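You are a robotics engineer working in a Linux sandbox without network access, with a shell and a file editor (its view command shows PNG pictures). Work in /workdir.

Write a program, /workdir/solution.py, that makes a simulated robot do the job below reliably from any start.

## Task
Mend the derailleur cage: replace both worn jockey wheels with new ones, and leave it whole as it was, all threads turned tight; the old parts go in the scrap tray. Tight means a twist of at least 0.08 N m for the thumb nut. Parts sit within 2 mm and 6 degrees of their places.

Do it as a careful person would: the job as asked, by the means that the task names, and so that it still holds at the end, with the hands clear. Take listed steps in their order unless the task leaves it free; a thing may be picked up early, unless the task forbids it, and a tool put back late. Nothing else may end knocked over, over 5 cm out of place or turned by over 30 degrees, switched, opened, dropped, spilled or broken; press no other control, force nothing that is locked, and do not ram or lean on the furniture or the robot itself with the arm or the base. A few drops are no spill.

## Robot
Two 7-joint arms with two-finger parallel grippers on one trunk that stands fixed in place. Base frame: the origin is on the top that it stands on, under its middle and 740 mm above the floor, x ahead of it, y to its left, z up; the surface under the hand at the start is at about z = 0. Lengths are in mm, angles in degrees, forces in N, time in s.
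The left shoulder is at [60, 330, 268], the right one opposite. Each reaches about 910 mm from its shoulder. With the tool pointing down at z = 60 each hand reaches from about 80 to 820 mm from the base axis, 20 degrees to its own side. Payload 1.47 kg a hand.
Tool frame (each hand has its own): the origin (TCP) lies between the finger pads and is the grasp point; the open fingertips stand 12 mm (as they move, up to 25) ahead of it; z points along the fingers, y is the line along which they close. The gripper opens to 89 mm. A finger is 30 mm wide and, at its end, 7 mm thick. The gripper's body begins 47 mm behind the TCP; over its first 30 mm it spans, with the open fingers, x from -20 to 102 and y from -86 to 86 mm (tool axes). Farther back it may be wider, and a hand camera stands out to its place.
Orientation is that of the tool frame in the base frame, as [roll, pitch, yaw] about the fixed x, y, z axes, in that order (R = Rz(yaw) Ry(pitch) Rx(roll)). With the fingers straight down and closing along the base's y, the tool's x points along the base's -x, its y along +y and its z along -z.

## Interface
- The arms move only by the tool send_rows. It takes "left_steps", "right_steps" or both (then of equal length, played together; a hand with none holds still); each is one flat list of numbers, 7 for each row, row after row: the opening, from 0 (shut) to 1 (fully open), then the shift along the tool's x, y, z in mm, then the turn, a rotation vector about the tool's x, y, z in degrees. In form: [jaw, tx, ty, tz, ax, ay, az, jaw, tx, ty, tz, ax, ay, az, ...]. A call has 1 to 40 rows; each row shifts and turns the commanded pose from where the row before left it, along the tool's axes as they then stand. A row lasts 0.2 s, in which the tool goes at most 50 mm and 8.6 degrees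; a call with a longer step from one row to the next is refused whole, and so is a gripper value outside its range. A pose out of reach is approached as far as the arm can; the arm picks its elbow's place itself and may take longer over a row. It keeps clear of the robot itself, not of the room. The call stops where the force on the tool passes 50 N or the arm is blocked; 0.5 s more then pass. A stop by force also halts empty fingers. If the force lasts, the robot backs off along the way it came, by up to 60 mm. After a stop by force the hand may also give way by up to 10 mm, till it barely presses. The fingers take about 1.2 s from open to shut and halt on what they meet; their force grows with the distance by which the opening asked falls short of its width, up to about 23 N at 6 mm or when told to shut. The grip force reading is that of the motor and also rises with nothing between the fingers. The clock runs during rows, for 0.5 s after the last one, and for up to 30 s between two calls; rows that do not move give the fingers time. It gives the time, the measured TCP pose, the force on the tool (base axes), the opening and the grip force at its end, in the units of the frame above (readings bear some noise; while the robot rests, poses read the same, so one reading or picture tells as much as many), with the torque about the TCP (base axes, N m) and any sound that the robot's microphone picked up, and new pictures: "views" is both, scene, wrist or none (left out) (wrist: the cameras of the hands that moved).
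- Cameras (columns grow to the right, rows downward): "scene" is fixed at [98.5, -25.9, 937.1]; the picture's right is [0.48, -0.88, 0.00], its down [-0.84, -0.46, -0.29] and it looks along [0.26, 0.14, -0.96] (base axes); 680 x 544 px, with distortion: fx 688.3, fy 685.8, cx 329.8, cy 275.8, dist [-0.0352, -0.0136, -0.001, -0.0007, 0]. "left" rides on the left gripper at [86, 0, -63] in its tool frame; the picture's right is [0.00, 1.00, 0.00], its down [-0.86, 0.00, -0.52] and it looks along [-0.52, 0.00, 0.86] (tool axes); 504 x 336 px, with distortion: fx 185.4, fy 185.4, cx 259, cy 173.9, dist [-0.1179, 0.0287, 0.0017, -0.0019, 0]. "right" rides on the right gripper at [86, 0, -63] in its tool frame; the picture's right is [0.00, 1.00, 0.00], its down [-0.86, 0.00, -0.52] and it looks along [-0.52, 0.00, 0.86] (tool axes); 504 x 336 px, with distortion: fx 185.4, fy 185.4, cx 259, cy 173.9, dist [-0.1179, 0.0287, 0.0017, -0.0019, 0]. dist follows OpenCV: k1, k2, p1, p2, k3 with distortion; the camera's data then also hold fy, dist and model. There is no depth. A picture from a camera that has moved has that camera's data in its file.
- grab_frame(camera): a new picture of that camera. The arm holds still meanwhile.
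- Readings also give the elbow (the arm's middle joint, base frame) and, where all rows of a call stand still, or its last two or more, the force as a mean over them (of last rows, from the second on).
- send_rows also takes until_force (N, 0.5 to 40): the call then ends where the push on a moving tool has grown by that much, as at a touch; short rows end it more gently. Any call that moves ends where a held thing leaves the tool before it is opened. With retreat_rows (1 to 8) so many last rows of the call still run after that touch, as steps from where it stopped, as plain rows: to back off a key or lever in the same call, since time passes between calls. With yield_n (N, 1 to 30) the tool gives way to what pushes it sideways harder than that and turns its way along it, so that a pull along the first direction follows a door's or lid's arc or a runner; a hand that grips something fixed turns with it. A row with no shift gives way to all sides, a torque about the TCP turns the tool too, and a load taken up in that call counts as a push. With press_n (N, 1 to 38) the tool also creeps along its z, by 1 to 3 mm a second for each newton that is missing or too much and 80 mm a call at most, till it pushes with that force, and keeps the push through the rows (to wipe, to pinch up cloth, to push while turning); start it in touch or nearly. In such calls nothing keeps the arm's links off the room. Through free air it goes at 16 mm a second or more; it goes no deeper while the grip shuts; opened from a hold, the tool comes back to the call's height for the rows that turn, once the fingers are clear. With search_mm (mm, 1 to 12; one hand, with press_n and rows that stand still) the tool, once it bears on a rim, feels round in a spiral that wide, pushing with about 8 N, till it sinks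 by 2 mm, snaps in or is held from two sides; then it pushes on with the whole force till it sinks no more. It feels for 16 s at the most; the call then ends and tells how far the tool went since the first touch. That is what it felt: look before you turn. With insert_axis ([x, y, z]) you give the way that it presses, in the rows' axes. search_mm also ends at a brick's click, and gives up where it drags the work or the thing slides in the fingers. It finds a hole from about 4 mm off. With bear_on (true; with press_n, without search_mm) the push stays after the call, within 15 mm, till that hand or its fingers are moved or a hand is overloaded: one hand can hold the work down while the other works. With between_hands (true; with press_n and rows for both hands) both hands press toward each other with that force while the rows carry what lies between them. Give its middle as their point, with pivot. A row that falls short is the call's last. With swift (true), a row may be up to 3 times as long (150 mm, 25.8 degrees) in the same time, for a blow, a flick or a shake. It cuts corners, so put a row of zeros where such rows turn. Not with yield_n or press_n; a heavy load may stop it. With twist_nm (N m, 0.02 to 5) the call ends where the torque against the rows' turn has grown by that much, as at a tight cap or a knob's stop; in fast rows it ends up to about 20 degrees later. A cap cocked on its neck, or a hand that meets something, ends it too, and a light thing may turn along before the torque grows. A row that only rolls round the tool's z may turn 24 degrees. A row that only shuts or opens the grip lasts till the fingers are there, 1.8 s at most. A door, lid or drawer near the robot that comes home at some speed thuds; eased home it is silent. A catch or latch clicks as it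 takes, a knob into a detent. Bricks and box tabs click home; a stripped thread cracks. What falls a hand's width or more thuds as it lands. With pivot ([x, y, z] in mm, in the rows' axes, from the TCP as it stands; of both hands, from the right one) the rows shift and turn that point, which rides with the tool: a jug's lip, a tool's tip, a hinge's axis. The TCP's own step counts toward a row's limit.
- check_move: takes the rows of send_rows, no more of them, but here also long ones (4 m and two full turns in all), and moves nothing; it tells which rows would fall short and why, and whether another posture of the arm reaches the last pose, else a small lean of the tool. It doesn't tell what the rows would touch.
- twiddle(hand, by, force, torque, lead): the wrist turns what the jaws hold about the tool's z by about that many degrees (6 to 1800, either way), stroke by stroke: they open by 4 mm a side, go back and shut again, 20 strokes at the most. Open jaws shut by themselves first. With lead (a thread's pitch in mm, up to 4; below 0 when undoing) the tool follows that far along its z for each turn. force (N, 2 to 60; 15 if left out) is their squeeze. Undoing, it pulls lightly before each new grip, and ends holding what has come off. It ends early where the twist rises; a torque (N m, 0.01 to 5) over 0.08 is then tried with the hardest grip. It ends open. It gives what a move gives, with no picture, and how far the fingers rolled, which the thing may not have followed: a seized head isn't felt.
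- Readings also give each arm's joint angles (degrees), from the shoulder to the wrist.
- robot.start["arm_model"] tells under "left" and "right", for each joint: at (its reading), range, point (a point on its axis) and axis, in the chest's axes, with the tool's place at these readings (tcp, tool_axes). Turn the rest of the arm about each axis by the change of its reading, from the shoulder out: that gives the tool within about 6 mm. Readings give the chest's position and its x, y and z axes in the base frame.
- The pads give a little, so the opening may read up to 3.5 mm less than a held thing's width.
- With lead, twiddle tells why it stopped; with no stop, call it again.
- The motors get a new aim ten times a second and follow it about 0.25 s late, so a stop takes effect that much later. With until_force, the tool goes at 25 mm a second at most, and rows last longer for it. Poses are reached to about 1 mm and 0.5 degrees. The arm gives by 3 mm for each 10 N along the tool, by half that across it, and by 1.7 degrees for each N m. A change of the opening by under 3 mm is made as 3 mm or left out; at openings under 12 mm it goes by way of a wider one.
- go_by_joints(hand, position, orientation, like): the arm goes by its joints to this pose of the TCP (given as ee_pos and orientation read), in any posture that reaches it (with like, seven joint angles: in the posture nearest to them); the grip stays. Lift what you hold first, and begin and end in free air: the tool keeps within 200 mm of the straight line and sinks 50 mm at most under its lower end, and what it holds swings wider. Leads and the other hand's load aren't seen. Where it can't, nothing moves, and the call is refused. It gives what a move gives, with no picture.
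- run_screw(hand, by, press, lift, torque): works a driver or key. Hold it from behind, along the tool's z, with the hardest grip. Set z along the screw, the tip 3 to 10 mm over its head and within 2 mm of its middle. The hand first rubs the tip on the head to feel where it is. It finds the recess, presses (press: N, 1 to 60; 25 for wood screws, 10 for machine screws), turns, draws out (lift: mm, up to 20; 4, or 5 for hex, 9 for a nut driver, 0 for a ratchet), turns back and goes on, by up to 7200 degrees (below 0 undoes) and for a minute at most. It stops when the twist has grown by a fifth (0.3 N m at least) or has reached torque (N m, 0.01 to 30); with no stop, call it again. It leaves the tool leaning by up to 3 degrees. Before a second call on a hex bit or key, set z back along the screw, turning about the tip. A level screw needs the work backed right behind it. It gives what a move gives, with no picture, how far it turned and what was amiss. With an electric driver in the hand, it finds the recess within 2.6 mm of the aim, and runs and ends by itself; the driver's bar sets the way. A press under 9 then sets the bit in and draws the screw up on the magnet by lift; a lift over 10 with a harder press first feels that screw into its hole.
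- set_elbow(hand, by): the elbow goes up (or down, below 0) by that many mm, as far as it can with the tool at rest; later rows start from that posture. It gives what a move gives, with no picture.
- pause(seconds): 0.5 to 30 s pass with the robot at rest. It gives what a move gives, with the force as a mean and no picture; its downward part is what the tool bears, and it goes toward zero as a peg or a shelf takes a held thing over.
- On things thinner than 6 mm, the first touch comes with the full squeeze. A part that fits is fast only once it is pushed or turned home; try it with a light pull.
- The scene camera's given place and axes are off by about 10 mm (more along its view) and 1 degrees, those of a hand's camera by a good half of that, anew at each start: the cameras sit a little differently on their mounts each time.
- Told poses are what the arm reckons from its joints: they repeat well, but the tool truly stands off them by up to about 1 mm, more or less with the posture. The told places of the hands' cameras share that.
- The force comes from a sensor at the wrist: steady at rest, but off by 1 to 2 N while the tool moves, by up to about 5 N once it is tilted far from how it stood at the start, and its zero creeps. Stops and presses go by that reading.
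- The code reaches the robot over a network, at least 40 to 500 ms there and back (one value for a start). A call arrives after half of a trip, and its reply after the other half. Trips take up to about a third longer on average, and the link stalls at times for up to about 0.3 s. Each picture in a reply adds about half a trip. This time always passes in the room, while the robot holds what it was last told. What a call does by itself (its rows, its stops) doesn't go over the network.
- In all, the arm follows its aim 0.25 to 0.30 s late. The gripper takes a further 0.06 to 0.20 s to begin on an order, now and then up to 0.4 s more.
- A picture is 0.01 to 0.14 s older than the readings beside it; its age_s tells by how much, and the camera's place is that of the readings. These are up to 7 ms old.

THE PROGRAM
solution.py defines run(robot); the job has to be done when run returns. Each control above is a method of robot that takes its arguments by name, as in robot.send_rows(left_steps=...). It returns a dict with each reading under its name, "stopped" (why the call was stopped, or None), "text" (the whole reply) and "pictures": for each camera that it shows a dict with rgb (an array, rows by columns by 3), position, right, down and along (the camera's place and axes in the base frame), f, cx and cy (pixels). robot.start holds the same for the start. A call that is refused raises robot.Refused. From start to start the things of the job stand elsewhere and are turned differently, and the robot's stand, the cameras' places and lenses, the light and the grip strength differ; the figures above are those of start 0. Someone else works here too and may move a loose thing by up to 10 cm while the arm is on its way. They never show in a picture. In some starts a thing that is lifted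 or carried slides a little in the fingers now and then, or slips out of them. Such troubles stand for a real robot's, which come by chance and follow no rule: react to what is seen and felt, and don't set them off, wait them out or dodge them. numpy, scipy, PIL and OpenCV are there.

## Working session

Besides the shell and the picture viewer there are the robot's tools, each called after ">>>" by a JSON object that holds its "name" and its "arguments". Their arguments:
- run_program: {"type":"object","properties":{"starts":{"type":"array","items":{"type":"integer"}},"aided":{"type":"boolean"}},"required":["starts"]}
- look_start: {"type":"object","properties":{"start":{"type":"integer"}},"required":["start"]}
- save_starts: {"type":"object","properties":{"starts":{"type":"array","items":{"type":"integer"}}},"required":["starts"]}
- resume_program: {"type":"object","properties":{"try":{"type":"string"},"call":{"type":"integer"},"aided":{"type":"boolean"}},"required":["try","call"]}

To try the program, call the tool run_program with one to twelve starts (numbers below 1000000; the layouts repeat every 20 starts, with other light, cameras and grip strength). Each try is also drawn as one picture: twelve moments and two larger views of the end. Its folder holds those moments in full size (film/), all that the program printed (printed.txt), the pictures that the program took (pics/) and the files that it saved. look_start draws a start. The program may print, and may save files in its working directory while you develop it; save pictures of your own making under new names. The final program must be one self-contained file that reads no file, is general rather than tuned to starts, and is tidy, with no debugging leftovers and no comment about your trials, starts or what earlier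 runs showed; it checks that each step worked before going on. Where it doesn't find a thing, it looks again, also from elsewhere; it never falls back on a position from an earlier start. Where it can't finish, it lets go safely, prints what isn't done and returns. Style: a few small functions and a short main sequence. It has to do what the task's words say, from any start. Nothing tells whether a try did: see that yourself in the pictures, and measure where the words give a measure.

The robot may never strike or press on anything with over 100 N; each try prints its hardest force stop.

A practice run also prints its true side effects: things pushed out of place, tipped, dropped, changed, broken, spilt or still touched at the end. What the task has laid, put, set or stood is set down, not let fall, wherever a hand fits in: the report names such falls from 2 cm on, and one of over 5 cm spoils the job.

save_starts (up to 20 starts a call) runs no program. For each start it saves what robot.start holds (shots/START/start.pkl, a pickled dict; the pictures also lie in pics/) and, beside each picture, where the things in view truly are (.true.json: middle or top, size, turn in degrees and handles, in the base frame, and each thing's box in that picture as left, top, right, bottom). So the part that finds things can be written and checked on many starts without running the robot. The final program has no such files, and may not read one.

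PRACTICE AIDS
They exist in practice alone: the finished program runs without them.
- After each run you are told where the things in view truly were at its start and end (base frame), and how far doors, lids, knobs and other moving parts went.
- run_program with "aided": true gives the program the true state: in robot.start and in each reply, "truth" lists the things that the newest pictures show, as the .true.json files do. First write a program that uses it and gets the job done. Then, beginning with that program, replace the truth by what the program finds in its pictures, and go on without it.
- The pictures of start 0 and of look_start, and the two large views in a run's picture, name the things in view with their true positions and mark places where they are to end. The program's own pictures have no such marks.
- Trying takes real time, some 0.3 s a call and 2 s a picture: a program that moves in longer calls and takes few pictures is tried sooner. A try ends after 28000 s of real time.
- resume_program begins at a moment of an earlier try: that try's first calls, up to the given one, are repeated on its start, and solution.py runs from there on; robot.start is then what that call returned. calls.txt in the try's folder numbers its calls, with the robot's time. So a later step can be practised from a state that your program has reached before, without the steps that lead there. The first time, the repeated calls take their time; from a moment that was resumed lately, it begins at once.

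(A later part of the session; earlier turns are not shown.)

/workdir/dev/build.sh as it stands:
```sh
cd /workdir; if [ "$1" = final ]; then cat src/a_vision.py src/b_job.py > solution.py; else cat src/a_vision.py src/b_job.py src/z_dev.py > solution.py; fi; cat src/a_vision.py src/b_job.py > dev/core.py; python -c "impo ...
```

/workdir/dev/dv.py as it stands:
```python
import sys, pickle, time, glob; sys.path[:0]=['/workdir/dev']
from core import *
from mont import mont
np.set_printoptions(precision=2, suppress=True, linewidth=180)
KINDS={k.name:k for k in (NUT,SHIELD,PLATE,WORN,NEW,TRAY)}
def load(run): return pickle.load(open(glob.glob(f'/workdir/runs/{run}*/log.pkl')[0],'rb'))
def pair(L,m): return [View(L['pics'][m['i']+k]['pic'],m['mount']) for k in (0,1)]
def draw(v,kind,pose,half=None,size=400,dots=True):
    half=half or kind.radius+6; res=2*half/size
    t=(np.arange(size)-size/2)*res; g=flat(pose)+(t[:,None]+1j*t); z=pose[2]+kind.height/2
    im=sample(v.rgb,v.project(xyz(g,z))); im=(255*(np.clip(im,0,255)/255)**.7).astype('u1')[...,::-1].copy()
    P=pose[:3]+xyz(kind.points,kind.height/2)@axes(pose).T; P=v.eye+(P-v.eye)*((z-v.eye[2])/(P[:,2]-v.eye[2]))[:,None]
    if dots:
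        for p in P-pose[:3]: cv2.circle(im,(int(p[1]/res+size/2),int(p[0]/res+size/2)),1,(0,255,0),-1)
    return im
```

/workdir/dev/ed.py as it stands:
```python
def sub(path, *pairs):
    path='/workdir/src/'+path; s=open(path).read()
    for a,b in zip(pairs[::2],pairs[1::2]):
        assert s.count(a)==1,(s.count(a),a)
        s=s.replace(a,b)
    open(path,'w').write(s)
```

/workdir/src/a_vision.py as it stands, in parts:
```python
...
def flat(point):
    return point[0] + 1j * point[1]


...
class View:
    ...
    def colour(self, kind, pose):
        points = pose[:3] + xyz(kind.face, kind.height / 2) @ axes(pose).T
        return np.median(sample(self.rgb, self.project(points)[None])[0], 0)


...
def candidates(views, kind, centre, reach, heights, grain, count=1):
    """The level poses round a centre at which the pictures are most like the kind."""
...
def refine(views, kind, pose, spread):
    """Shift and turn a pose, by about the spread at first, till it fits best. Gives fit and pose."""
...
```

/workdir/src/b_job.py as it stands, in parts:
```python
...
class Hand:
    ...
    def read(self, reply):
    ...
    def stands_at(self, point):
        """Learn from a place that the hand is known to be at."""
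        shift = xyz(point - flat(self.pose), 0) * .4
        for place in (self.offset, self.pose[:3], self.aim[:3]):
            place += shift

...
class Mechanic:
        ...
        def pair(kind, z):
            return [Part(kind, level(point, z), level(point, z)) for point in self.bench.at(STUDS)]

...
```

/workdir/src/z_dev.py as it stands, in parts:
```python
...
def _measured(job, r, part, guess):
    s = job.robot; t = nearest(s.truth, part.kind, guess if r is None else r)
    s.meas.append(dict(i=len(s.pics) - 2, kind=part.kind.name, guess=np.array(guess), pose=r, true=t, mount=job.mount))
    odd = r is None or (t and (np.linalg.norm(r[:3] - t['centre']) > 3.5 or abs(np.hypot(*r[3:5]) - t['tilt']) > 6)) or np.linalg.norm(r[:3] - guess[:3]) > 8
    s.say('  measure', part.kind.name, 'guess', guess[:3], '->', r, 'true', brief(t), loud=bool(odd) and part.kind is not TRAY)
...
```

>>> {"name": "run_program", "arguments": {"starts": [0,3,4,5,6,7], "aided": true}}

```text
start 0: the program ran to its end; ended at 1216 s after 362 calls; force stops 0; side effects: none; picture: runs/013_start0/film.png
truly, at the start (base frame, mm): new jockey wheel middle [238.0, 155.0, 15.0], turned -90.0 degrees; new jockey wheel middle [238.0, 70.0, 15.0], turned -90.0 degrees; cage plate middle [330.0, 110.0, 52.0], turned -90.0 degrees; thumb nut middle [330.0, 145.0, 59.0], turned -90.0 degrees; thumb nut middle [330.0, 75.0, 59.0], turned -90.0 degrees; worn jockey wheel middle [330.0, 145.0, 44.0], turned -90.0 degrees; worn jockey wheel middle [330.0, 75.0, 44.0], turned -90.0 degrees; scrap tray top [295.0, -118.0, 3.0], turned -90.0 degrees; leaflet middle [621.0, 37.0, 133.0], turned -93.0 degrees; scrap tray middle [295.0, -118.0, 11.0], turned -90.0 degrees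; lamp lens middle [405.0, -275.0, 15.0], turned -90.0 degrees; side lens middle [310.0, -235.0, 15.0], turned -90.0 degrees; sixteen-tooth cog middle [168.0, 510.0, 21.0], turned -90.0 degrees; side lens middle [310.0, -285.0, 15.0], turned -90.0 degrees
truly, at the end (base frame, mm): new jockey wheel middle [330.0, 145.0, 44.0], turned -90.0 degrees; new jockey wheel middle [330.0, 75.0, 44.0], turned -90.0 degrees; cage plate middle [330.0, 110.0, 52.0], turned -89.0 degrees; thumb nut middle [330.0, 145.0, 59.0], turned -179.0 degrees; thumb nut middle [330.0, 75.0, 59.0], turned -13.0 degrees; worn jockey wheel middle [324.0, -119.0, 7.0], turned 2.0 degrees; worn jockey wheel middle [265.0, -120.0, 7.0], turned 0.0 degrees; scrap tray top [295.0, -119.0, 3.0], turned -90.0 degrees; leaflet middle [621.0, 37.0, 133.0], turned -93.0 degrees; scrap tray middle [295.0, -119.0, 11.0], turned -90.0 degrees; sixteen-tooth cog middle [168.0, 510.0, 21.0], turned -90.0 degrees; leaflet middle [399.0, 700.0, 133.0], turned -90.0 degrees; seventeen-tooth cog middle [235.0, 612.0, 21.0], turned -90.0 degrees; lockring middle [242.0, 700.0, 14.0], turned -90.0 degrees
249   LOST/short in carry at [274.7 193.1  72.3] w 0.0
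249   seat bearing shield False
The cage is mended.
clock 1216 cpu 48 calls 362

start 3: the program ran to its end; ended at 1209 s after 349 calls; force stops 0; side effects: none; picture: runs/013_start3/film.png
truly, at the start (base frame, mm): new jockey wheel middle [188.0, 105.0, 15.0], turned -90.0 degrees; new jockey wheel middle [188.0, 20.0, 15.0], turned -90.0 degrees; cage plate middle [280.0, 60.0, 52.0], turned -90.0 degrees; thumb nut middle [280.0, 95.0, 59.0], turned -90.0 degrees; thumb nut middle [280.0, 25.0, 59.0], turned -90.0 degrees; worn jockey wheel middle [280.0, 95.0, 44.0], turned -90.0 degrees; worn jockey wheel middle [280.0, 25.0, 44.0], turned -90.0 degrees; scrap tray top [245.0, -168.0, 3.0], turned -90.0 degrees; leaflet middle [574.0, -3.0, 133.0], turned -93.0 degrees; scrap tray middle [245.0, -168.0, 11.0], turned -90.0 degrees; side lens middle [260.0, -285.0, 15.0], turned -90.0 degrees; lamp lens middle [355.0, -325.0, 15.0], turned -90.0 degrees; side lens middle [260.0, -335.0, 15.0], turned -90.0 degrees; circuit board middle [172.0, -332.0, 18.0], turned -90.0 degrees; leaflet middle [539.0, -460.0, 133.0], turned -90.0 degrees
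truly, at the end (base frame, mm): new jockey wheel middle [280.0, 95.0, 44.0], turned -90.0 degrees; new jockey wheel middle [280.0, 25.0, 44.0], turned -90.0 degrees; cage plate middle [280.0, 60.0, 52.0], turned -90.0 degrees; thumb nut middle [280.0, 95.0, 59.0], turned -85.0 degrees; thumb nut middle [280.0, 25.0, 59.0], turned -105.0 degrees; worn jockey wheel middle [275.0, -167.0, 7.0], turned 0.0 degrees; worn jockey wheel middle [215.0, -167.0, 7.0], turned 2.0 degrees; scrap tray top [245.0, -167.0, 3.0], turned -90.0 degrees; leaflet middle [574.0, -3.0, 133.0], turned -93.0 degrees; leaflet middle [348.0, 650.0, 133.0], turned -90.0 degrees; scrap tray middle [245.0, -167.0, 11.0], turned -90.0 degrees; seventeen-tooth cog middle [185.0, 562.0, 21.0], turned -90.0 degrees; lockring middle [192.0, 650.0, 14.0], turned -90.0 degrees; nineteen-tooth cog middle [185.0, 740.0, 21.0], turned -90.0 degrees
The cage is mended.
clock 1208 cpu 50 calls 349

start 4: the program ran to its end; ended at 1214 s after 355 calls; force stops 0; side effects: none; picture: runs/013_start4/film.png
truly, at the start (base frame, mm): new jockey wheel middle [188.0, 105.0, 15.0], turned -90.0 degrees; new jockey wheel middle [188.0, 20.0, 15.0], turned -90.0 degrees; cage plate middle [280.0, 60.0, 52.0], turned -90.0 degrees; thumb nut middle [280.0, 95.0, 59.0], turned -90.0 degrees; thumb nut middle [280.0, 25.0, 59.0], turned -90.0 degrees; worn jockey wheel middle [280.0, 95.0, 44.0], turned -90.0 degrees; worn jockey wheel middle [280.0, 25.0, 44.0], turned -90.0 degrees; scrap tray top [245.0, -168.0, 3.0], turned -90.0 degrees; leaflet middle [569.0, 1.0, 133.0], turned -93.0 degrees; scrap tray middle [245.0, -168.0, 11.0], turned -90.0 degrees; side lens middle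 [260.0, -285.0, 15.0], turned -90.0 degrees; lamp lens middle [355.0, -325.0, 15.0], turned -90.0 degrees; side lens middle [260.0, -335.0, 15.0], turned -90.0 degrees; sixteen-tooth cog middle [118.0, 460.0, 21.0], turned -90.0 degrees
truly, at the end (base frame, mm): new jockey wheel middle [280.0, 95.0, 44.0], turned -90.0 degrees; new jockey wheel middle [280.0, 25.0, 44.0], turned -90.0 degrees; cage plate middle [280.0, 60.0, 52.0], turned -90.0 degrees; thumb nut middle [280.0, 95.0, 59.0], turned -120.0 degrees; thumb nut middle [280.0, 25.0, 59.0], turned -104.0 degrees; worn jockey wheel middle [274.0, -168.0, 7.0], turned 11.0 degrees; worn jockey wheel middle [215.0, -169.0, 7.0], turned 0.0 degrees; scrap tray top [245.0, -168.0, 3.0], turned -90.0 degrees; leaflet middle [569.0, 1.0, 133.0], turned -93.0 degrees; leaflet middle [349.0, 650.0, 133.0], turned -90.0 degrees; scrap tray middle [245.0, -168.0, 11.0], turned -90.0 degrees; seventeen-tooth cog middle [185.0, 562.0, 21.0], turned -90.0 degrees; sixteen-tooth cog middle [118.0, 460.0, 21.0], turned -90.0 degrees; lockring middle [192.0, 650.0, 14.0], turned -90.0 degrees; nineteen-tooth cog middle [185.0, 740.0, 21.0], turned -90.0 degrees
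The cage is mended.
clock 1214 cpu 50 calls 355

start 5: the program ran to its end; ended at 1319 s after 356 calls; force stops 0; side effects: none; picture: runs/013_start5/film.png
truly, at the start (base frame, mm): new jockey wheel middle [188.0, 105.0, 15.0], turned -90.0 degrees; new jockey wheel middle [188.0, 20.0, 15.0], turned -90.0 degrees; cage plate middle [280.0, 60.0, 52.0], turned -90.0 degrees; thumb nut middle [280.0, 95.0, 59.0], turned -90.0 degrees; thumb nut middle [280.0, 25.0, 59.0], turned -90.0 degrees; worn jockey wheel middle [280.0, 95.0, 44.0], turned -90.0 degrees; worn jockey wheel middle [280.0, 25.0, 44.0], turned -90.0 degrees; scrap tray top [245.0, -168.0, 3.0], turned -90.0 degrees; leaflet middle [578.0, -5.0, 133.0], turned -89.0 degrees; lamp lens middle [355.0, -325.0, 15.0], turned -90.0 degrees; scrap tray middle [245.0, -168.0, 11.0], turned -90.0 degrees; side lens middle [260.0, -285.0, 15.0], turned -90.0 degrees; side lens middle [260.0, -335.0, 15.0], turned -90.0 degrees; leaflet middle [539.0, -460.0, 133.0], turned -90.0 degrees; circuit board middle [172.0, -332.0, 18.0], turned -90.0 degrees; lamp shell middle [280.0, -460.0, 12.0], turned -90.0 degrees
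truly, at the end (base frame, mm): new jockey wheel middle [280.0, 95.0, 44.0], turned -90.0 degrees; new jockey wheel middle [280.0, 25.0, 44.0], turned -91.0 degrees; cage plate middle [280.0, 60.0, 52.0], turned -90.0 degrees; thumb nut middle [280.0, 95.0, 59.0], turned -105.0 degrees; thumb nut middle [280.0, 25.0, 59.0], turned -113.0 degrees; worn jockey wheel middle [275.0, -168.0, 7.0], turned 10.0 degrees; worn jockey wheel middle [216.0, -169.0, 7.0], turned 0.0 degrees; scrap tray top [245.0, -168.0, 3.0], turned -90.0 degrees; leaflet middle [578.0, -5.0, 133.0], turned -89.0 degrees; leaflet middle [348.0, 650.0, 133.0], turned -90.0 degrees; scrap tray middle [245.0, -168.0, 11.0], turned -90.0 degrees; seventeen-tooth cog middle [185.0, 562.0, 21.0], turned -90.0 degrees; sixteen-tooth cog middle [118.0, 460.0, 21.0], turned -90.0 degrees; lockring middle [192.0, 650.0, 14.0], turned -90.0 degrees; nineteen-tooth cog middle [185.0, 740.0, 21.0], turned -90.0 degrees
256   in hand bearing shield [ 3.2 -0.5 -0.2] tilt 0 yaw -179.0
276   in hand cage plate [ 2.9 -0.7 -0.3] tilt 1 yaw -89.0
The cage is mended.
clock 1319 cpu 51 calls 356

start 6: the program ran to its end; ended at 1294 s after 356 calls; force stops 0; side effects: none; picture: runs/013_start6/film.png
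truly, at the start (base frame, mm): new jockey wheel middle [238.0, 155.0, 15.0], turned -90.0 degrees; new jockey wheel middle [238.0, 70.0, 15.0], turned -90.0 degrees; cage plate middle [330.0, 110.0, 52.0], turned -90.0 degrees; thumb nut middle [330.0, 145.0, 59.0], turned -90.0 degrees; thumb nut middle [330.0, 75.0, 59.0], turned -90.0 degrees; worn jockey wheel middle [330.0, 145.0, 44.0], turned -90.0 degrees; worn jockey wheel middle [330.0, 75.0, 44.0], turned -90.0 degrees; scrap tray top [295.0, -118.0, 3.0], turned -90.0 degrees; leaflet middle [622.0, 71.0, 133.0], turned -91.0 degrees; scrap tray middle [295.0, -118.0, 11.0], turned -90.0 degrees; lamp lens middle [405.0, -275.0, 15.0], turned -90.0 degrees; side lens middle [310.0, -235.0, 15.0], turned -90.0 degrees; sixteen-tooth cog middle [168.0, 510.0, 21.0], turned -90.0 degrees; leaflet middle [399.0, 700.0, 133.0], turned -90.0 degrees; seventeen-tooth cog middle [235.0, 612.0, 21.0], turned -90.0 degrees; side lens middle [310.0, -285.0, 15.0], turned -90.0 degrees
truly, at the end (base frame, mm): new jockey wheel middle [330.0, 145.0, 44.0], turned -91.0 degrees; new jockey wheel middle [330.0, 75.0, 44.0], turned -90.0 degrees; cage plate middle [330.0, 110.0, 52.0], turned -90.0 degrees; thumb nut middle [330.0, 145.0, 59.0], turned -136.0 degrees; thumb nut middle [330.0, 75.0, 59.0], turned -138.0 degrees; worn jockey wheel middle [324.0, -118.0, 7.0], turned 0.0 degrees; worn jockey wheel middle [264.0, -117.0, 7.0], turned 1.0 degrees; scrap tray top [295.0, -118.0, 3.0], turned -90.0 degrees; leaflet middle [622.0, 71.0, 133.0], turned -91.0 degrees; scrap tray middle [295.0, -118.0, 11.0], turned -90.0 degrees; sixteen-tooth cog middle [168.0, 510.0, 21.0], turned -90.0 degrees; leaflet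 middle [399.0, 700.0, 133.0], turned -90.0 degrees; seventeen-tooth cog middle [235.0, 612.0, 21.0], turned -90.0 degrees; lockring middle [242.0, 700.0, 14.0], turned -90.0 degrees; thirteen-tooth cog middle [62.0, 597.0, 21.0], turned -90.0 degrees
The cage is mended.
clock 1294 cpu 50 calls 356

start 7: the program ran to its end; ended at 1354 s after 355 calls; force stops 0; side effects: none; picture: runs/013_start7/film.png
truly, at the start (base frame, mm): new jockey wheel middle [238.0, 205.0, 15.0], turned -90.0 degrees; new jockey wheel middle [238.0, 120.0, 15.0], turned -90.0 degrees; cage plate middle [330.0, 160.0, 52.0], turned -90.0 degrees; thumb nut middle [330.0, 195.0, 59.0], turned -90.0 degrees; thumb nut middle [330.0, 125.0, 59.0], turned -90.0 degrees; worn jockey wheel middle [330.0, 195.0, 44.0], turned -90.0 degrees; worn jockey wheel middle [330.0, 125.0, 44.0], turned -90.0 degrees; scrap tray top [295.0, -68.0, 3.0], turned -90.0 degrees; leaflet middle [623.0, 151.0, 133.0], turned -90.0 degrees; scrap tray middle [295.0, -68.0, 11.0], turned -90.0 degrees; sixteen-tooth cog middle [168.0, 560.0, 21.0], turned -90.0 degrees; side lens middle [310.0, -185.0, 15.0], turned -90.0 degrees; lamp lens middle [405.0, -225.0, 15.0], turned -90.0 degrees; seventeen-tooth cog middle [235.0, 662.0, 21.0], turned -90.0 degrees; leaflet middle [398.0, 750.0, 133.0], turned -90.0 degrees; side lens middle [310.0, -235.0, 15.0], turned -90.0 degrees
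truly, at the end (base frame, mm): new jockey wheel middle [330.0, 195.0, 44.0], turned -88.0 degrees; new jockey wheel middle [330.0, 125.0, 44.0], turned -90.0 degrees; cage plate middle [330.0, 160.0, 52.0], turned -90.0 degrees; thumb nut middle [330.0, 195.0, 59.0], turned -123.0 degrees; thumb nut middle [330.0, 125.0, 59.0], turned -123.0 degrees; worn jockey wheel middle [324.0, -68.0, 7.0], turned 1.0 degrees; worn jockey wheel middle [265.0, -68.0, 7.0], turned 0.0 degrees; scrap tray top [295.0, -68.0, 3.0], turned -90.0 degrees; leaflet middle [623.0, 151.0, 133.0], turned -90.0 degrees; scrap tray middle [295.0, -68.0, 11.0], turned -90.0 degrees; sixteen-tooth cog middle [168.0, 560.0, 21.0], turned -90.0 degrees; seventeen-tooth cog middle [235.0, 662.0, 21.0], turned -90.0 degrees; leaflet middle [398.0, 750.0, 133.0], turned -90.0 degrees; twelve-tooth cog middle [58.0, 552.0, 21.0], turned -90.0 degrees; lockring middle [242.0, 750.0, 14.0], turned -90.0 degrees; thirteen-tooth cog middle [62.0, 647.0, 21.0], turned -90.0 degrees
The cage is mended.
clock 1354 cpu 49 calls 354
```

```bash
cd /workdir; cat > dev/sumr.py <<'EOF'
import sys, glob, re, pickle, numpy as np
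np.set_printoptions(precision=1, suppress=True, linewidth=200)
for d in sorted(glob.glob(f'/workdir/runs/{sys.argv[1]}*')):
    T=open(d+'/moves.txt').read(); L=pickle.load(open(d+'/log.pkl','rb'))
    E=np.array([m['pose'][:3]-m['true']['centre'] for m in L['meas'] if m['pose'] is not None and m['true']] or [[0,0,0]])
    S=re.findall(r'first touch: \[([-\d.]+), ([-\d.]+), ([-\d.]+)\]',T)
    print(d[-11:],re.search(r'mount (\[.*?\])',T).group(1),re.search(r'yaw (\S+) tray',T).group(1),'off',re.findall(r'offset \[array\((.*?)\)',T),'err',np.median(E,0),'max',abs(E-np.median(E,0)).max(0),'n',len(E),'reach',T.count('out of reach'),'search',[round(float(np.hypot(float(a),float(b))),1) for a,b,c in S])
EOF
python dev/sumr.py 013 | sed 's/  */ /g'; grep -E "measure|in hand|twid|search|pick" runs/013_start5/moves.txt | sed 's/  */ /g; s/guess.*->//; s/F \[[^]]*\]//' | cut -c1-130 | awk 'NR<=14 || NR>=56'
```

```text
/013_start0 [ -4.7 -10.5 11.6 -0.7 1.1 -0.5] -89.2 off ['[0.3, 0.1, 0. ]'] err [ 0.8 -0.7 -0.3] max [112. 263.2 1.7] n 35 reach 0 search [1.4, 0.5, 0.4, 3.0]
/013_start3 [-1. 0.4 -0.8 0.1 0.1 0.1] -89.8 off ['[ 1.2, -0.4, 0. ]'] err [ 1. -0.2 0. ] max [110.4 262.4 0.9] n 34 reach 0 search []
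/013_start4 [ 1.6 4.7 10.3 -1. -0.1 -0.1] -89.3 off ['[0.9, 0. , 0. ]'] err [ 0.4 -1. 0.5] max [111.8 261.9 1.2] n 34 reach 0 search [1.2, 2.8, 1.0, 0.7]
/013_start5 [ 1. -1.7 -0.1 0.4 0.5 -0.6] -89.2 off ['[-0.1, -0.8, 0. ]'] err [ 0.5 -2.5 0. ] max [112.1 262.1 1. ] n 34 reach 0 search [1.2, 1.5, 0.9, 1.3, 0.8]
/013_start6 [-0.3 -1.9 5.4 0.2 0.2 -0.1] -89.8 off ['[-0.7, -0.3, 0. ]'] err [-0.5 -0.7 -0.2] max [110.9 262.4 0.7] n 34 reach 0 search [1.1, 0.8, 1.1]
/013_start7 [ 4.9 1.7 -6.8 -0. 0.6 -0.8] -89.6 off ['[ 0.1, -1.1, 0. ]'] err [ 0.3 -1.1 0.1] max [111.6 262.9 0.7] n 34 reach 0 search [0.9, 1.2, 1.1, 1.0]
 measure thumb nut  [280.7 22.7 59.7 -0. 0. -4.8] true ([280.0, 25.0, 59.0], -90.0, 0)
 26 twid {'by': -1200} [280.2 23.7 84.9] yaw 31.0  w 27.5 J3 26.9 t 126.7 ['fingers rolled: -841.0', 'strokes: 7']
 27 twid {'by': -1200} [280. 23.6 86.5] yaw 30.7  w 27.5 J3 34.6 t 201.5 ['fingers rolled: -900.0', 'strokes: 6']
 28 twid {'by': -1200} [280. 24.2 92.6] yaw 30.6  w 18.1 J3 35.9 t 246.8 ['fingers rolled: -540.0', 'strokes: 4', 'stopped: it has
 pick thumb nut True hang 28.1 w 18.1
 in hand thumb nut [ 0.5 -1.1 -0. ] tilt 1 yaw -144.0
 measure thumb nut  [346.4 28.8 9. -0. -0. -5.2] true ([346.0, 32.0, 9.0], -144.0, 0)
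 measure thumb nut  [280.9 92.6 59. -0. -0. 1.2] true ([280.0, 95.0, 59.0], -90.0, 0)
 49 twid {'by': -1200} [280.8 94.2 83.8] yaw 40.8  w 27.9 J3 39.6 t 355.1 ['fingers rolled: -851.0', 'strokes: 7']
 50 twid {'by': -1200} [280.6 94.2 86.7] yaw 80.5  w 27.5 J3 62.5 t 429.3 ['fingers rolled: -940.0', 'strokes: 6']
 51 twid {'by': -1200} [279.7 93.3 93. ] yaw 80.5  w 18.1 J3 68.4 t 473.7 ['fingers rolled: -540.0', 'strokes: 4', 'stopped: it ha
 pick thumb nut True hang 27.5 w 18.1
 in hand thumb nut [ 1.5 -0.1 0.5] tilt 1 yaw -104.0
 measure thumb nut  [283.2 -52.5 9.2 0. 0. -2.5] true ([283.0, -50.0, 9.0], -103.0, 0)
 in hand bearing shield [ 3.2 -0.5 -0.2] tilt 0 yaw -179.0
 259 send {'search_mm': 3} [279.9 92.4 71.9] yaw -88.9  w 21.6 J3 2.1 t 867.7 ['the right tool went since the first touch: [-0.6, 
 measure bearing shield  [280.7 92.5 48.3 0. 0. -0.1] true ([280.0, 95.0, 49.0], -179.0, 0)
 measure cage plate  [392.6 -29.9 13.7 -0. 0. 91.4] true ([392.0, -27.0, 14.0], -89.0, 0)
 pick cage plate True hang 22.5 w 19.9
 in hand cage plate [ 2.9 -0.7 -0.3] tilt 1 yaw -89.0
 279 send {'search_mm': 3} [280.5 58.4 73.2] yaw -90.1  w 19.9 J3 3.8 t 906.5 ['the right tool went since the first touch: [-0.2, 
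 measure cage plate  [281.3 57.8 52.5 -0. -0. 90.6] true ([280.0, 60.0, 52.0], -90.0, 0)
 measure thumb nut  [346.7 28.9 8.9 -0. 0. -4.2] true ([346.0, 32.0, 9.0], -144.0, 0)
 pick thumb nut True hang 27.3 w 18.1
 in hand thumb nut [ 2.5 0.4 -0.9] tilt 1 yaw -106.0
 300 twid {'by': 360} [280.1 24.7 85.4] yaw 90.4  w 26.5 J3 2.1 t 962.9 ['fingers rolled: 360.0', 'strokes: 3']
 measure thumb nut  [280.1 22.9 62.7 -0. 0. 2.3] true ([280.0, 25.0, 63.0], -113.0, 0)
 312 twid {'by': 1800} [279.7 23.7 82. ] yaw 80.8  w 26.5 J3 14.1 t 1047.6 ['fingers rolled: 1090.0', 'strokes: 7']
 313 twid {'by': 1800} [280. 24.4 79.5] yaw -205.7  w 26.9 J3 22.2 t 1103.9 ['fingers rolled: 660.0', 'strokes: 6', 'stopped: the 
 measure thumb nut  [280.6 22.8 58.9 0. 0. 2.5] true ([280.0, 25.0, 59.0], -113.0, 0)
 measure thumb nut  [283.4 -52.4 9.1 -0. 0. -0.9] true ([283.0, -50.0, 9.0], -103.0, 0)
 pick thumb nut True hang 27.3 w 18.1
 in hand thumb nut [ 2.6 0.6 -1.2] tilt 0 yaw -103.0
 335 twid {'by': 360} [280.1 93.7 84.8] yaw 90.5  w 26.9 J3 -1.4 t 1161.0 ['fingers rolled: 360.0', 'strokes: 3']
 measure thumb nut  [280.9 92.9 62.9 0. -0. -0.1] true ([280.0, 95.0, 63.0], -104.0, 0)
 347 twid {'by': 1800} [280. 94. 81.9] yaw 50.1  w 27.9 J3 -49.3 t 1248.0 ['fingers rolled: 1120.0', 'strokes: 7']
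 348 twid {'by': 1800} [280. 94.2 80.6] yaw -214.5  w 27.9 J3 -19.6 t 1304.8 ['fingers rolled: 670.0', 'strokes: 6', 'stopped: the
 measure thumb nut  [281. 92.4 58.5 -0. 0. -2.6] true ([280.0, 95.0, 59.0], -105.0, 0)
```

```bash
cd /workdir/dev; python - <<'EOF'
from ed import sub
sub('z_dev.py',"pose=r, true=t","pose=None if r is None else r.copy(), true=t")
sub('b_job.py',"flat(self.pose), 0) * .4","flat(self.pose), 0) * .6")
EOF
bash build.sh; cat > t6.py <<'EOF'
from dv import *
out=[]
for d in sorted(glob.glob('/workdir/runs/013*')):
    L=load(d[14:])
    for m in L['meas']:
        V=pair(L,m); k=KINDS[m['kind']]; t=np.array(m['true']['centre']); g=np.r_[t,0,0,0]
        if np.linalg.norm(m['guess'][:3]-t)>20: continue
        r=candidates(V,k,flat(g),4,[t[2]],max(.5,k.radius/70))[0]
        f,p=refine(V,k,r,[1,1,2,0,0,2])
        out.append((d[-6:],k.name,p[2],f,*[v.colour(k,p) for v in V]))
pickle.dump(out,open('/tmp/col.pkl','wb'))
for k in KINDS:
  for hi in (0,1):
    o=[x for x in out if x[1]==k and (x[2]>30)==hi]
    if not o: continue
    C=np.array([c for x in o for c in x[4:]]); q=lambda a:np.percentile(a,[0,10,50,90,100])
    print(k,hi,len(o),'fit',q([x[3] for x in o]),'R',q(C[:,0]).round(),'G/R',q(C[:,1]/C[:,0]),'B/R',q(C[:,2]/C[:,0]))
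EOF
python t6.py | sed 's/  */ /g'
```

```text
thumb nut 0 24 fit [0.69 0.74 0.78 0.82 0.82] R [133. 143. 159. 176. 198.] G/R [0.67 0.67 0.72 0.73 0.74] B/R [0.15 0.16 0.18 0.19 0.2 ]
thumb nut 1 36 fit [0.42 0.51 0.62 0.66 0.67] R [121. 130. 149. 167. 178.] G/R [0.66 0.67 0.71 0.73 0.73] B/R [0.15 0.16 0.17 0.18 0.19]
bearing shield 0 25 fit [0.59 0.69 0.77 0.85 0.86] R [138. 147. 166. 194. 213.] G/R [0.9 0.91 0.97 0.99 1. ] B/R [0.82 0.83 0.93 0.96 0.97]
bearing shield 1 24 fit [0.46 0.48 0.53 0.59 0.61] R [113. 133. 150. 170. 176.] G/R [0.9 0.91 0.96 0.99 0.99] B/R [0.81 0.82 0.92 0.95 0.95]
cage plate 0 12 fit [0.65 0.76 0.86 0.88 0.88] R [135. 142. 152. 171. 177.] G/R [0.9 0.91 0.96 0.99 0.99] B/R [0.82 0.83 0.92 0.95 0.95]
cage plate 1 12 fit [0.58 0.64 0.77 0.82 0.83] R [137. 145. 156. 167. 171.] G/R [0.91 0.91 0.96 0.99 0.99] B/R [0.82 0.82 0.92 0.95 0.95]
worn wheel 0 12 fit [0.47 0.48 0.58 0.66 0.66] R [ 77. 82. 88. 98. 112.] G/R [0.83 0.84 0.89 0.91 0.92] B/R [0.66 0.67 0.75 0.77 0.77]
worn wheel 1 12 fit [0.5 0.52 0.6 0.65 0.68] R [ 75. 79. 93. 108. 111.] G/R [0.84 0.85 0.9 0.92 0.92] B/R [0.68 0.69 0.76 0.78 0.79]
new wheel 0 12 fit [0.66 0.67 0.72 0.75 0.76] R [169. 178. 196. 223. 250.] G/R [0.45 0.46 0.49 0.51 0.52] B/R [0.11 0.11 0.14 0.17 0.18]
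new wheel 1 12 fit [0.59 0.6 0.66 0.68 0.69] R [145. 148. 170. 183. 193.] G/R [0.43 0.45 0.47 0.5 0.51] B/R [0.09 0.1 0.11 0.13 0.14]
scrap tray 0 24 fit [0.69 0.7 0.73 0.76 0.78] R [ 99. 114. 143. 167. 188.] G/R [0.35 0.37 0.4 0.5 0.55] B/R [0.29 0.31 0.34 0.43 0.47]
```

>>> {"name": "run_program", "arguments": {"starts": [9,10,11,12,13,14,15,16], "aided": true}}

```text
start 9: the program ran to its end; ended at 1184 s after 348 calls; force stops 0; side effects: none; picture: runs/014_start9/film.png
truly, at the start (base frame, mm): new jockey wheel middle [238.0, 155.0, 15.0], turned -90.0 degrees; new jockey wheel middle [238.0, 70.0, 15.0], turned -90.0 degrees; cage plate middle [330.0, 110.0, 52.0], turned -90.0 degrees; thumb nut middle [330.0, 145.0, 59.0], turned -90.0 degrees; thumb nut middle [330.0, 75.0, 59.0], turned -90.0 degrees; worn jockey wheel middle [330.0, 145.0, 44.0], turned -90.0 degrees; worn jockey wheel middle [330.0, 75.0, 44.0], turned -90.0 degrees; scrap tray top [295.0, -118.0, 3.0], turned -90.0 degrees; scrap tray middle [295.0, -118.0, 11.0], turned -90.0 degrees; leaflet middle [634.0, 175.0, 133.0], turned -90.0 degrees; side lens middle [310.0, -235.0, 15.0], turned -90.0 degrees; leaflet middle [398.0, 700.0, 133.0], turned -90.0 degrees; lamp lens middle [405.0, -275.0, 15.0], turned -90.0 degrees; side lens middle [310.0, -285.0, 15.0], turned -90.0 degrees; seventeen-tooth cog middle [235.0, 612.0, 21.0], turned -90.0 degrees; circuit board middle [222.0, -282.0, 18.0], turned -90.0 degrees
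truly, at the end (base frame, mm): new jockey wheel middle [330.0, 145.0, 44.0], turned -90.0 degrees; new jockey wheel middle [330.0, 75.0, 44.0], turned -90.0 degrees; cage plate middle [330.0, 110.0, 52.0], turned -90.0 degrees; thumb nut middle [330.0, 145.0, 59.0], turned -122.0 degrees; thumb nut middle [330.0, 75.0, 59.0], turned -122.0 degrees; worn jockey wheel middle [325.0, -119.0, 7.0], turned 0.0 degrees; worn jockey wheel middle [265.0, -118.0, 7.0], turned -1.0 degrees; scrap tray top [295.0, -118.0, 3.0], turned -90.0 degrees; leaflet middle [634.0, 175.0, 133.0], turned -90.0 degrees; scrap tray middle [295.0, -118.0, 11.0], turned -90.0 degrees; leaflet middle [398.0, 700.0, 133.0], turned -90.0 degrees; sixteen-tooth cog middle [168.0, 510.0, 21.0], turned -90.0 degrees; seventeen-tooth cog middle [235.0, 612.0, 21.0], turned -90.0 degrees; thirteen-tooth cog middle [62.0, 597.0, 21.0], turned -90.0 degrees
107   measure bearing shield guess [329. 145.  49.] -> [328.4 144.8  50.3   1.5  14.   -0.5] true ([330.0, 145.0, 49.0], -90.0, 0)
The cage is mended.
clock 1184 cpu 48 calls 348

start 10: the program ran to its end; ended at 1284 s after 353 calls; force stops 0; side effects: none; picture: runs/014_start10/film.png
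truly, at the start (base frame, mm): new jockey wheel middle [238.0, 155.0, 15.0], turned -90.0 degrees; new jockey wheel middle [238.0, 70.0, 15.0], turned -90.0 degrees; cage plate middle [330.0, 110.0, 52.0], turned -90.0 degrees; thumb nut middle [330.0, 145.0, 59.0], turned -90.0 degrees; thumb nut middle [330.0, 75.0, 59.0], turned -90.0 degrees; worn jockey wheel middle [330.0, 145.0, 44.0], turned -90.0 degrees; worn jockey wheel middle [330.0, 75.0, 44.0], turned -90.0 degrees; scrap tray top [295.0, -118.0, 3.0], turned -90.0 degrees; scrap tray middle [295.0, -118.0, 11.0], turned -90.0 degrees; leaflet middle [621.0, 88.0, 133.0], turned -91.0 degrees; side lens middle [310.0, -235.0, 15.0], turned -90.0 degrees; lamp lens middle [405.0, -275.0, 15.0], turned -90.0 degrees; side lens middle [310.0, -285.0, 15.0], turned -90.0 degrees; sixteen-tooth cog middle [168.0, 510.0, 21.0], turned -90.0 degrees; circuit board middle [222.0, -282.0, 18.0], turned -90.0 degrees
truly, at the end (base frame, mm): new jockey wheel middle [330.0, 145.0, 44.0], turned -90.0 degrees; new jockey wheel middle [330.0, 75.0, 44.0], turned -90.0 degrees; cage plate middle [330.0, 110.0, 52.0], turned -90.0 degrees; thumb nut middle [330.0, 145.0, 59.0], turned -124.0 degrees; thumb nut middle [330.0, 75.0, 59.0], turned -124.0 degrees; worn jockey wheel middle [325.0, -118.0, 7.0], turned 0.0 degrees; worn jockey wheel middle [265.0, -118.0, 7.0], turned 0.0 degrees; scrap tray top [295.0, -118.0, 3.0], turned -90.0 degrees; leaflet middle [621.0, 88.0, 133.0], turned -91.0 degrees; scrap tray middle [295.0, -118.0, 11.0], turned -90.0 degrees; sixteen-tooth cog middle [168.0, 510.0, 21.0], turned -90.0 degrees; leaflet middle [398.0, 700.0, 133.0], turned -90.0 degrees; seventeen-tooth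 cog middle [235.0, 612.0, 21.0], turned -90.0 degrees; lockring middle [242.0, 700.0, 14.0], turned -90.0 degrees; twelve-tooth cog middle [58.0, 502.0, 21.0], turned -90.0 degrees
The cage is mended.
clock 1284 cpu 46 calls 353

start 11: the program ran to its end; ended at 1253 s after 346 calls; force stops 0; side effects: none; picture: runs/014_start11/film.png
truly, at the start (base frame, mm): new jockey wheel middle [238.0, 155.0, 15.0], turned -90.0 degrees; new jockey wheel middle [238.0, 70.0, 15.0], turned -90.0 degrees; cage plate middle [330.0, 110.0, 52.0], turned -90.0 degrees; thumb nut middle [330.0, 145.0, 59.0], turned -90.0 degrees; thumb nut middle [330.0, 75.0, 59.0], turned -90.0 degrees; worn jockey wheel middle [330.0, 145.0, 44.0], turned -90.0 degrees; worn jockey wheel middle [330.0, 75.0, 44.0], turned -90.0 degrees; scrap tray top [295.0, -118.0, 3.0], turned -90.0 degrees; scrap tray middle [295.0, -118.0, 11.0], turned -90.0 degrees; side lens middle [310.0, -235.0, 15.0], turned -90.0 degrees; leaflet middle [618.0, 75.0, 133.0], turned -91.0 degrees; lamp lens middle [405.0, -275.0, 15.0], turned -90.0 degrees; side lens middle [310.0, -285.0, 15.0], turned -90.0 degrees; circuit board middle [222.0, -282.0, 18.0], turned -90.0 degrees
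truly, at the end (base frame, mm): new jockey wheel middle [330.0, 145.0, 44.0], turned -90.0 degrees; new jockey wheel middle [330.0, 75.0, 44.0], turned -90.0 degrees; cage plate middle [330.0, 110.0, 52.0], turned -90.0 degrees; thumb nut middle [330.0, 145.0, 59.0], turned -104.0 degrees; thumb nut middle [330.0, 75.0, 59.0], turned -105.0 degrees; worn jockey wheel middle [325.0, -117.0, 7.0], turned 0.0 degrees; worn jockey wheel middle [266.0, -118.0, 7.0], turned 0.0 degrees; scrap tray top [295.0, -118.0, 3.0], turned -90.0 degrees; leaflet middle [618.0, 75.0, 133.0], turned -91.0 degrees; scrap tray middle [295.0, -118.0, 11.0], turned -90.0 degrees; leaflet middle [398.0, 700.0, 133.0], turned -90.0 degrees; sixteen-tooth cog middle [168.0, 510.0, 21.0], turned -90.0 degrees; seventeen-tooth cog middle [235.0, 612.0, 21.0], turned -90.0 degrees; lockring middle [242.0, 700.0, 14.0], turned -90.0 degrees; thirteen-tooth cog middle [62.0, 597.0, 21.0], turned -90.0 degrees
The cage is mended.
clock 1253 cpu 46 calls 346

start 12: the program ran to its end; ended at 1260 s after 352 calls; force stops 0; side effects: none; picture: runs/014_start12/film.png
truly, at the start (base frame, mm): new jockey wheel middle [238.0, 155.0, 15.0], turned -90.0 degrees; new jockey wheel middle [238.0, 70.0, 15.0], turned -90.0 degrees; cage plate middle [330.0, 110.0, 52.0], turned -90.0 degrees; thumb nut middle [330.0, 145.0, 59.0], turned -90.0 degrees; thumb nut middle [330.0, 75.0, 59.0], turned -90.0 degrees; worn jockey wheel middle [330.0, 145.0, 44.0], turned -90.0 degrees; worn jockey wheel middle [330.0, 75.0, 44.0], turned -90.0 degrees; scrap tray top [295.0, -118.0, 3.0], turned -90.0 degrees; scrap tray middle [295.0, -118.0, 11.0], turned -90.0 degrees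; leaflet middle [621.0, 33.0, 133.0], turned -92.0 degrees; side lens middle [310.0, -235.0, 15.0], turned -90.0 degrees; lamp lens middle [405.0, -275.0, 15.0], turned -90.0 degrees; side lens middle [310.0, -285.0, 15.0], turned -90.0 degrees; circuit board middle [222.0, -282.0, 18.0], turned -90.0 degrees; sixteen-tooth cog middle [168.0, 510.0, 21.0], turned -90.0 degrees
truly, at the end (base frame, mm): new jockey wheel middle [330.0, 145.0, 44.0], turned -90.0 degrees; new jockey wheel middle [330.0, 75.0, 44.0], turned -90.0 degrees; cage plate middle [330.0, 110.0, 52.0], turned -90.0 degrees; thumb nut middle [330.0, 145.0, 59.0], turned -105.0 degrees; thumb nut middle [330.0, 75.0, 59.0], turned -108.0 degrees; worn jockey wheel middle [326.0, -115.0, 7.0], turned -1.0 degrees; worn jockey wheel middle [266.0, -117.0, 7.0], turned 0.0 degrees; scrap tray top [295.0, -117.0, 3.0], turned -90.0 degrees; leaflet middle [621.0, 33.0, 133.0], turned -92.0 degrees; scrap tray middle [295.0, -117.0, 11.0], turned -90.0 degrees; leaflet middle [399.0, 700.0, 133.0], turned -90.0 degrees; sixteen-tooth cog middle [168.0, 510.0, 21.0], turned -90.0 degrees; seventeen-tooth cog middle [235.0, 612.0, 21.0], turned -90.0 degrees; lockring middle [242.0, 700.0, 14.0], turned -90.0 degrees
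The cage is mended.
clock 1260 cpu 46 calls 352

start 13: the program ran to its end; ended at 1179 s after 356 calls; force stops 0; side effects: none; picture: runs/014_start13/film.png
truly, at the start (base frame, mm): new jockey wheel middle [238.0, 155.0, 15.0], turned -90.0 degrees; new jockey wheel middle [238.0, 70.0, 15.0], turned -90.0 degrees; cage plate middle [330.0, 110.0, 52.0], turned -90.0 degrees; thumb nut middle [330.0, 145.0, 59.0], turned -90.0 degrees; thumb nut middle [330.0, 75.0, 59.0], turned -90.0 degrees; worn jockey wheel middle [330.0, 145.0, 44.0], turned -90.0 degrees; worn jockey wheel middle [330.0, 75.0, 44.0], turned -90.0 degrees; scrap tray top [295.0, -118.0, 3.0], turned -90.0 degrees; scrap tray middle [295.0, -118.0, 11.0], turned -90.0 degrees; leaflet middle [626.0, 51.0, 133.0], turned -92.0 degrees; side lens middle [310.0, -235.0, 15.0], turned -90.0 degrees; lamp lens middle [405.0, -275.0, 15.0], turned -90.0 degrees; side lens middle [310.0, -285.0, 15.0], turned -90.0 degrees; circuit board middle [222.0, -282.0, 18.0], turned -90.0 degrees; sixteen-tooth cog middle [168.0, 510.0, 21.0], turned -90.0 degrees; leaflet middle [398.0, 700.0, 133.0], turned -90.0 degrees
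truly, at the end (base frame, mm): new jockey wheel middle [330.0, 145.0, 44.0], turned -91.0 degrees; new jockey wheel middle [330.0, 75.0, 44.0], turned -90.0 degrees; cage plate middle [330.0, 111.0, 52.0], turned -90.0 degrees; thumb nut middle [330.0, 145.0, 59.0], turned -122.0 degrees; thumb nut middle [330.0, 75.0, 59.0], turned -123.0 degrees; worn jockey wheel middle [322.0, -120.0, 7.0], turned -2.0 degrees; worn jockey wheel middle [264.0, -120.0, 7.0], turned 0.0 degrees; scrap tray top [295.0, -119.0, 3.0], turned -90.0 degrees; leaflet middle [626.0, 51.0, 133.0], turned -92.0 degrees; scrap tray middle [295.0, -119.0, 11.0], turned -90.0 degrees; sixteen-tooth cog middle [168.0, 510.0, 21.0], turned -90.0 degrees; leaflet middle [398.0, 700.0, 133.0], turned -90.0 degrees; seventeen-tooth cog middle [235.0, 612.0, 21.0], turned -90.0 degrees; lockring middle [242.0, 700.0, 14.0], turned -90.0 degrees
31   in hand thumb nut [-2.5 -0.9  2.9] tilt 3 yaw -160.0
The cage is mended.
clock 1179 cpu 45 calls 356

start 14: the program ran to its end; ended at 1252 s after 369 calls; force stops 0; side effects: none; picture: runs/014_start14/film.png
truly, at the start (base frame, mm): new jockey wheel middle [238.0, 155.0, 15.0], turned -90.0 degrees; new jockey wheel middle [238.0, 70.0, 15.0], turned -90.0 degrees; cage plate middle [330.0, 110.0, 52.0], turned -90.0 degrees; thumb nut middle [330.0, 145.0, 59.0], turned -90.0 degrees; thumb nut middle [330.0, 75.0, 59.0], turned -90.0 degrees; worn jockey wheel middle [330.0, 145.0, 44.0], turned -90.0 degrees; worn jockey wheel middle [330.0, 75.0, 44.0], turned -90.0 degrees; scrap tray top [295.0, -118.0, 3.0], turned -90.0 degrees; scrap tray middle [295.0, -118.0, 11.0], turned -90.0 degrees; leaflet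 middle [627.0, 54.0, 133.0], turned -88.0 degrees; side lens middle [310.0, -235.0, 15.0], turned -90.0 degrees; lamp lens middle [405.0, -275.0, 15.0], turned -90.0 degrees; side lens middle [310.0, -285.0, 15.0], turned -90.0 degrees; circuit board middle [222.0, -282.0, 18.0], turned -90.0 degrees; sixteen-tooth cog middle [168.0, 510.0, 21.0], turned -90.0 degrees
truly, at the end (base frame, mm): new jockey wheel middle [330.0, 145.0, 44.0], turned -90.0 degrees; new jockey wheel middle [330.0, 75.0, 44.0], turned -90.0 degrees; cage plate middle [330.0, 110.0, 52.0], turned -90.0 degrees; thumb nut middle [330.0, 145.0, 59.0], turned -123.0 degrees; thumb nut middle [330.0, 75.0, 59.0], turned -123.0 degrees; worn jockey wheel middle [324.0, -119.0, 7.0], turned -1.0 degrees; worn jockey wheel middle [264.0, -120.0, 7.0], turned 0.0 degrees; scrap tray top [295.0, -119.0, 3.0], turned -90.0 degrees; leaflet middle [627.0, 54.0, 133.0], turned -88.0 degrees; scrap tray middle [295.0, -119.0, 11.0], turned -90.0 degrees; sixteen-tooth cog middle [168.0, 510.0, 21.0], turned -90.0 degrees; leaflet middle [398.0, 700.0, 133.0], turned -90.0 degrees; seventeen-tooth cog middle [235.0, 612.0, 21.0], turned -90.0 degrees; lockring middle [242.0, 700.0, 14.0], turned -90.0 degrees; twelve-tooth cog middle [58.0, 502.0, 21.0], turned -90.0 degrees; thirteen-tooth cog middle [62.0, 597.0, 21.0], turned -90.0 degrees
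227   pick bearing shield False hang 25.0 w 0.0
232   measure bearing shield guess [371.6 -16.8   5.5] -> None true ([392.0, 34.0, 6.0], -88.0, 0)
The cage is mended.
clock 1252 cpu 48 calls 369

start 15: the program ran to its end; ended at 1226 s after 394 calls; force stops 0; side effects: none; picture: runs/014_start15/film.png
truly, at the start (base frame, mm): new jockey wheel middle [238.0, 155.0, 15.0], turned -90.0 degrees; new jockey wheel middle [238.0, 70.0, 15.0], turned -90.0 degrees; cage plate middle [330.0, 110.0, 52.0], turned -90.0 degrees; thumb nut middle [330.0, 145.0, 59.0], turned -90.0 degrees; thumb nut middle [330.0, 75.0, 59.0], turned -90.0 degrees; worn jockey wheel middle [330.0, 145.0, 44.0], turned -90.0 degrees; worn jockey wheel middle [330.0, 75.0, 44.0], turned -90.0 degrees; scrap tray top [295.0, -118.0, 3.0], turned -90.0 degrees; scrap tray middle [295.0, -118.0, 11.0], turned -90.0 degrees; side lens middle [310.0, -235.0, 15.0], turned -90.0 degrees; leaflet middle [628.0, 54.0, 133.0], turned -91.0 degrees; side lens middle [310.0, -285.0, 15.0], turned -90.0 degrees; lamp lens middle [405.0, -275.0, 15.0], turned -90.0 degrees; circuit board middle [222.0, -282.0, 18.0], turned -90.0 degrees
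truly, at the end (base frame, mm): new jockey wheel middle [330.0, 145.0, 44.0], turned -90.0 degrees; new jockey wheel middle [330.0, 75.0, 44.0], turned -90.0 degrees; cage plate middle [330.0, 110.0, 52.0], turned -90.0 degrees; thumb nut middle [330.0, 145.0, 59.0], turned -135.0 degrees; thumb nut middle [330.0, 75.0, 59.0], turned -177.0 degrees; worn jockey wheel middle [324.0, -119.0, 7.0], turned 0.0 degrees; worn jockey wheel middle [265.0, -120.0, 7.0], turned 0.0 degrees; scrap tray top [295.0, -119.0, 3.0], turned -89.0 degrees; leaflet middle [628.0, 54.0, 133.0], turned -91.0 degrees; scrap tray middle [295.0, -119.0, 11.0], turned -89.0 degrees; leaflet middle [399.0, 700.0, 133.0], turned -90.0 degrees; sixteen-tooth cog middle [168.0, 510.0, 21.0], turned -90.0 degrees; seventeen-tooth cog middle [235.0, 612.0, 21.0], turned -90.0 degrees; lockring middle [242.0, 700.0, 14.0], turned -90.0 degrees; twelve-tooth cog middle [58.0, 502.0, 21.0], turned -90.0 degrees; thirteen-tooth cog middle [62.0, 597.0, 21.0], turned -90.0 degrees
45   measure thumb nut guess [328.7 145.9  59. ] -> None true ([330.0, 145.0, 59.0], -90.0, 0)
115   measure bearing shield guess [328.7 145.9  49. ] -> None true ([330.0, 145.0, 49.0], -90.0, 0)
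244   pick bearing shield False hang 25.0 w 0.0
249   measure bearing shield guess [371.1 -13.9   5.4] -> None true ([406.0, 26.0, 6.0], -82.0, 0)
373   measure thumb nut guess [328.7 145.9  63. ] -> None true ([330.0, 145.0, 63.0], -138.0, 0)
The cage is mended.
clock 1226 cpu 51 calls 394

start 16: the program ran to its end; ended at 1245 s after 351 calls; force stops 0; side effects: none; picture: runs/014_start16/film.png
truly, at the start (base frame, mm): new jockey wheel middle [238.0, 155.0, 15.0], turned -90.0 degrees; new jockey wheel middle [238.0, 70.0, 15.0], turned -90.0 degrees; cage plate middle [330.0, 110.0, 52.0], turned -90.0 degrees; thumb nut middle [330.0, 145.0, 59.0], turned -90.0 degrees; thumb nut middle [330.0, 75.0, 59.0], turned -90.0 degrees; worn jockey wheel middle [330.0, 145.0, 44.0], turned -90.0 degrees; worn jockey wheel middle [330.0, 75.0, 44.0], turned -90.0 degrees; scrap tray top [295.0, -118.0, 3.0], turned -90.0 degrees; scrap tray middle [295.0, -118.0, 11.0], turned -90.0 degrees; leaflet middle [616.0, 45.0, 133.0], turned -89.0 degrees; side lens middle [310.0, -235.0, 15.0], turned -90.0 degrees; lamp lens middle [405.0, -275.0, 15.0], turned -90.0 degrees; side lens middle [310.0, -285.0, 15.0], turned -90.0 degrees; circuit board middle [222.0, -282.0, 18.0], turned -90.0 degrees
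truly, at the end (base frame, mm): new jockey wheel middle [330.0, 145.0, 44.0], turned -90.0 degrees; new jockey wheel middle [330.0, 75.0, 44.0], turned -90.0 degrees; cage plate middle [330.0, 110.0, 52.0], turned -90.0 degrees; thumb nut middle [330.0, 145.0, 59.0], turned 177.0 degrees; thumb nut middle [330.0, 75.0, 59.0], turned -137.0 degrees; worn jockey wheel middle [325.0, -117.0, 7.0], turned -1.0 degrees; worn jockey wheel middle [265.0, -118.0, 7.0], turned -1.0 degrees; scrap tray top [295.0, -118.0, 3.0], turned -90.0 degrees; leaflet middle [616.0, 45.0, 133.0], turned -89.0 degrees; scrap tray middle [295.0, -118.0, 11.0], turned -90.0 degrees; leaflet middle [398.0, 700.0, 133.0], turned -90.0 degrees; sixteen-tooth cog middle [168.0, 510.0, 21.0], turned -90.0 degrees; seventeen-tooth cog middle [235.0, 612.0, 21.0], turned -90.0 degrees; lockring middle [242.0, 700.0, 14.0], turned -90.0 degrees; twelve-tooth cog middle [58.0, 502.0, 21.0], turned -90.0 degrees; thirteen-tooth cog middle [62.0, 597.0, 21.0], turned -90.0 degrees
252   in hand bearing shield [-1.4  2.8  0.7] tilt 1 yaw -91.0
The cage is mended.
clock 1245 cpu 47 calls 351
```

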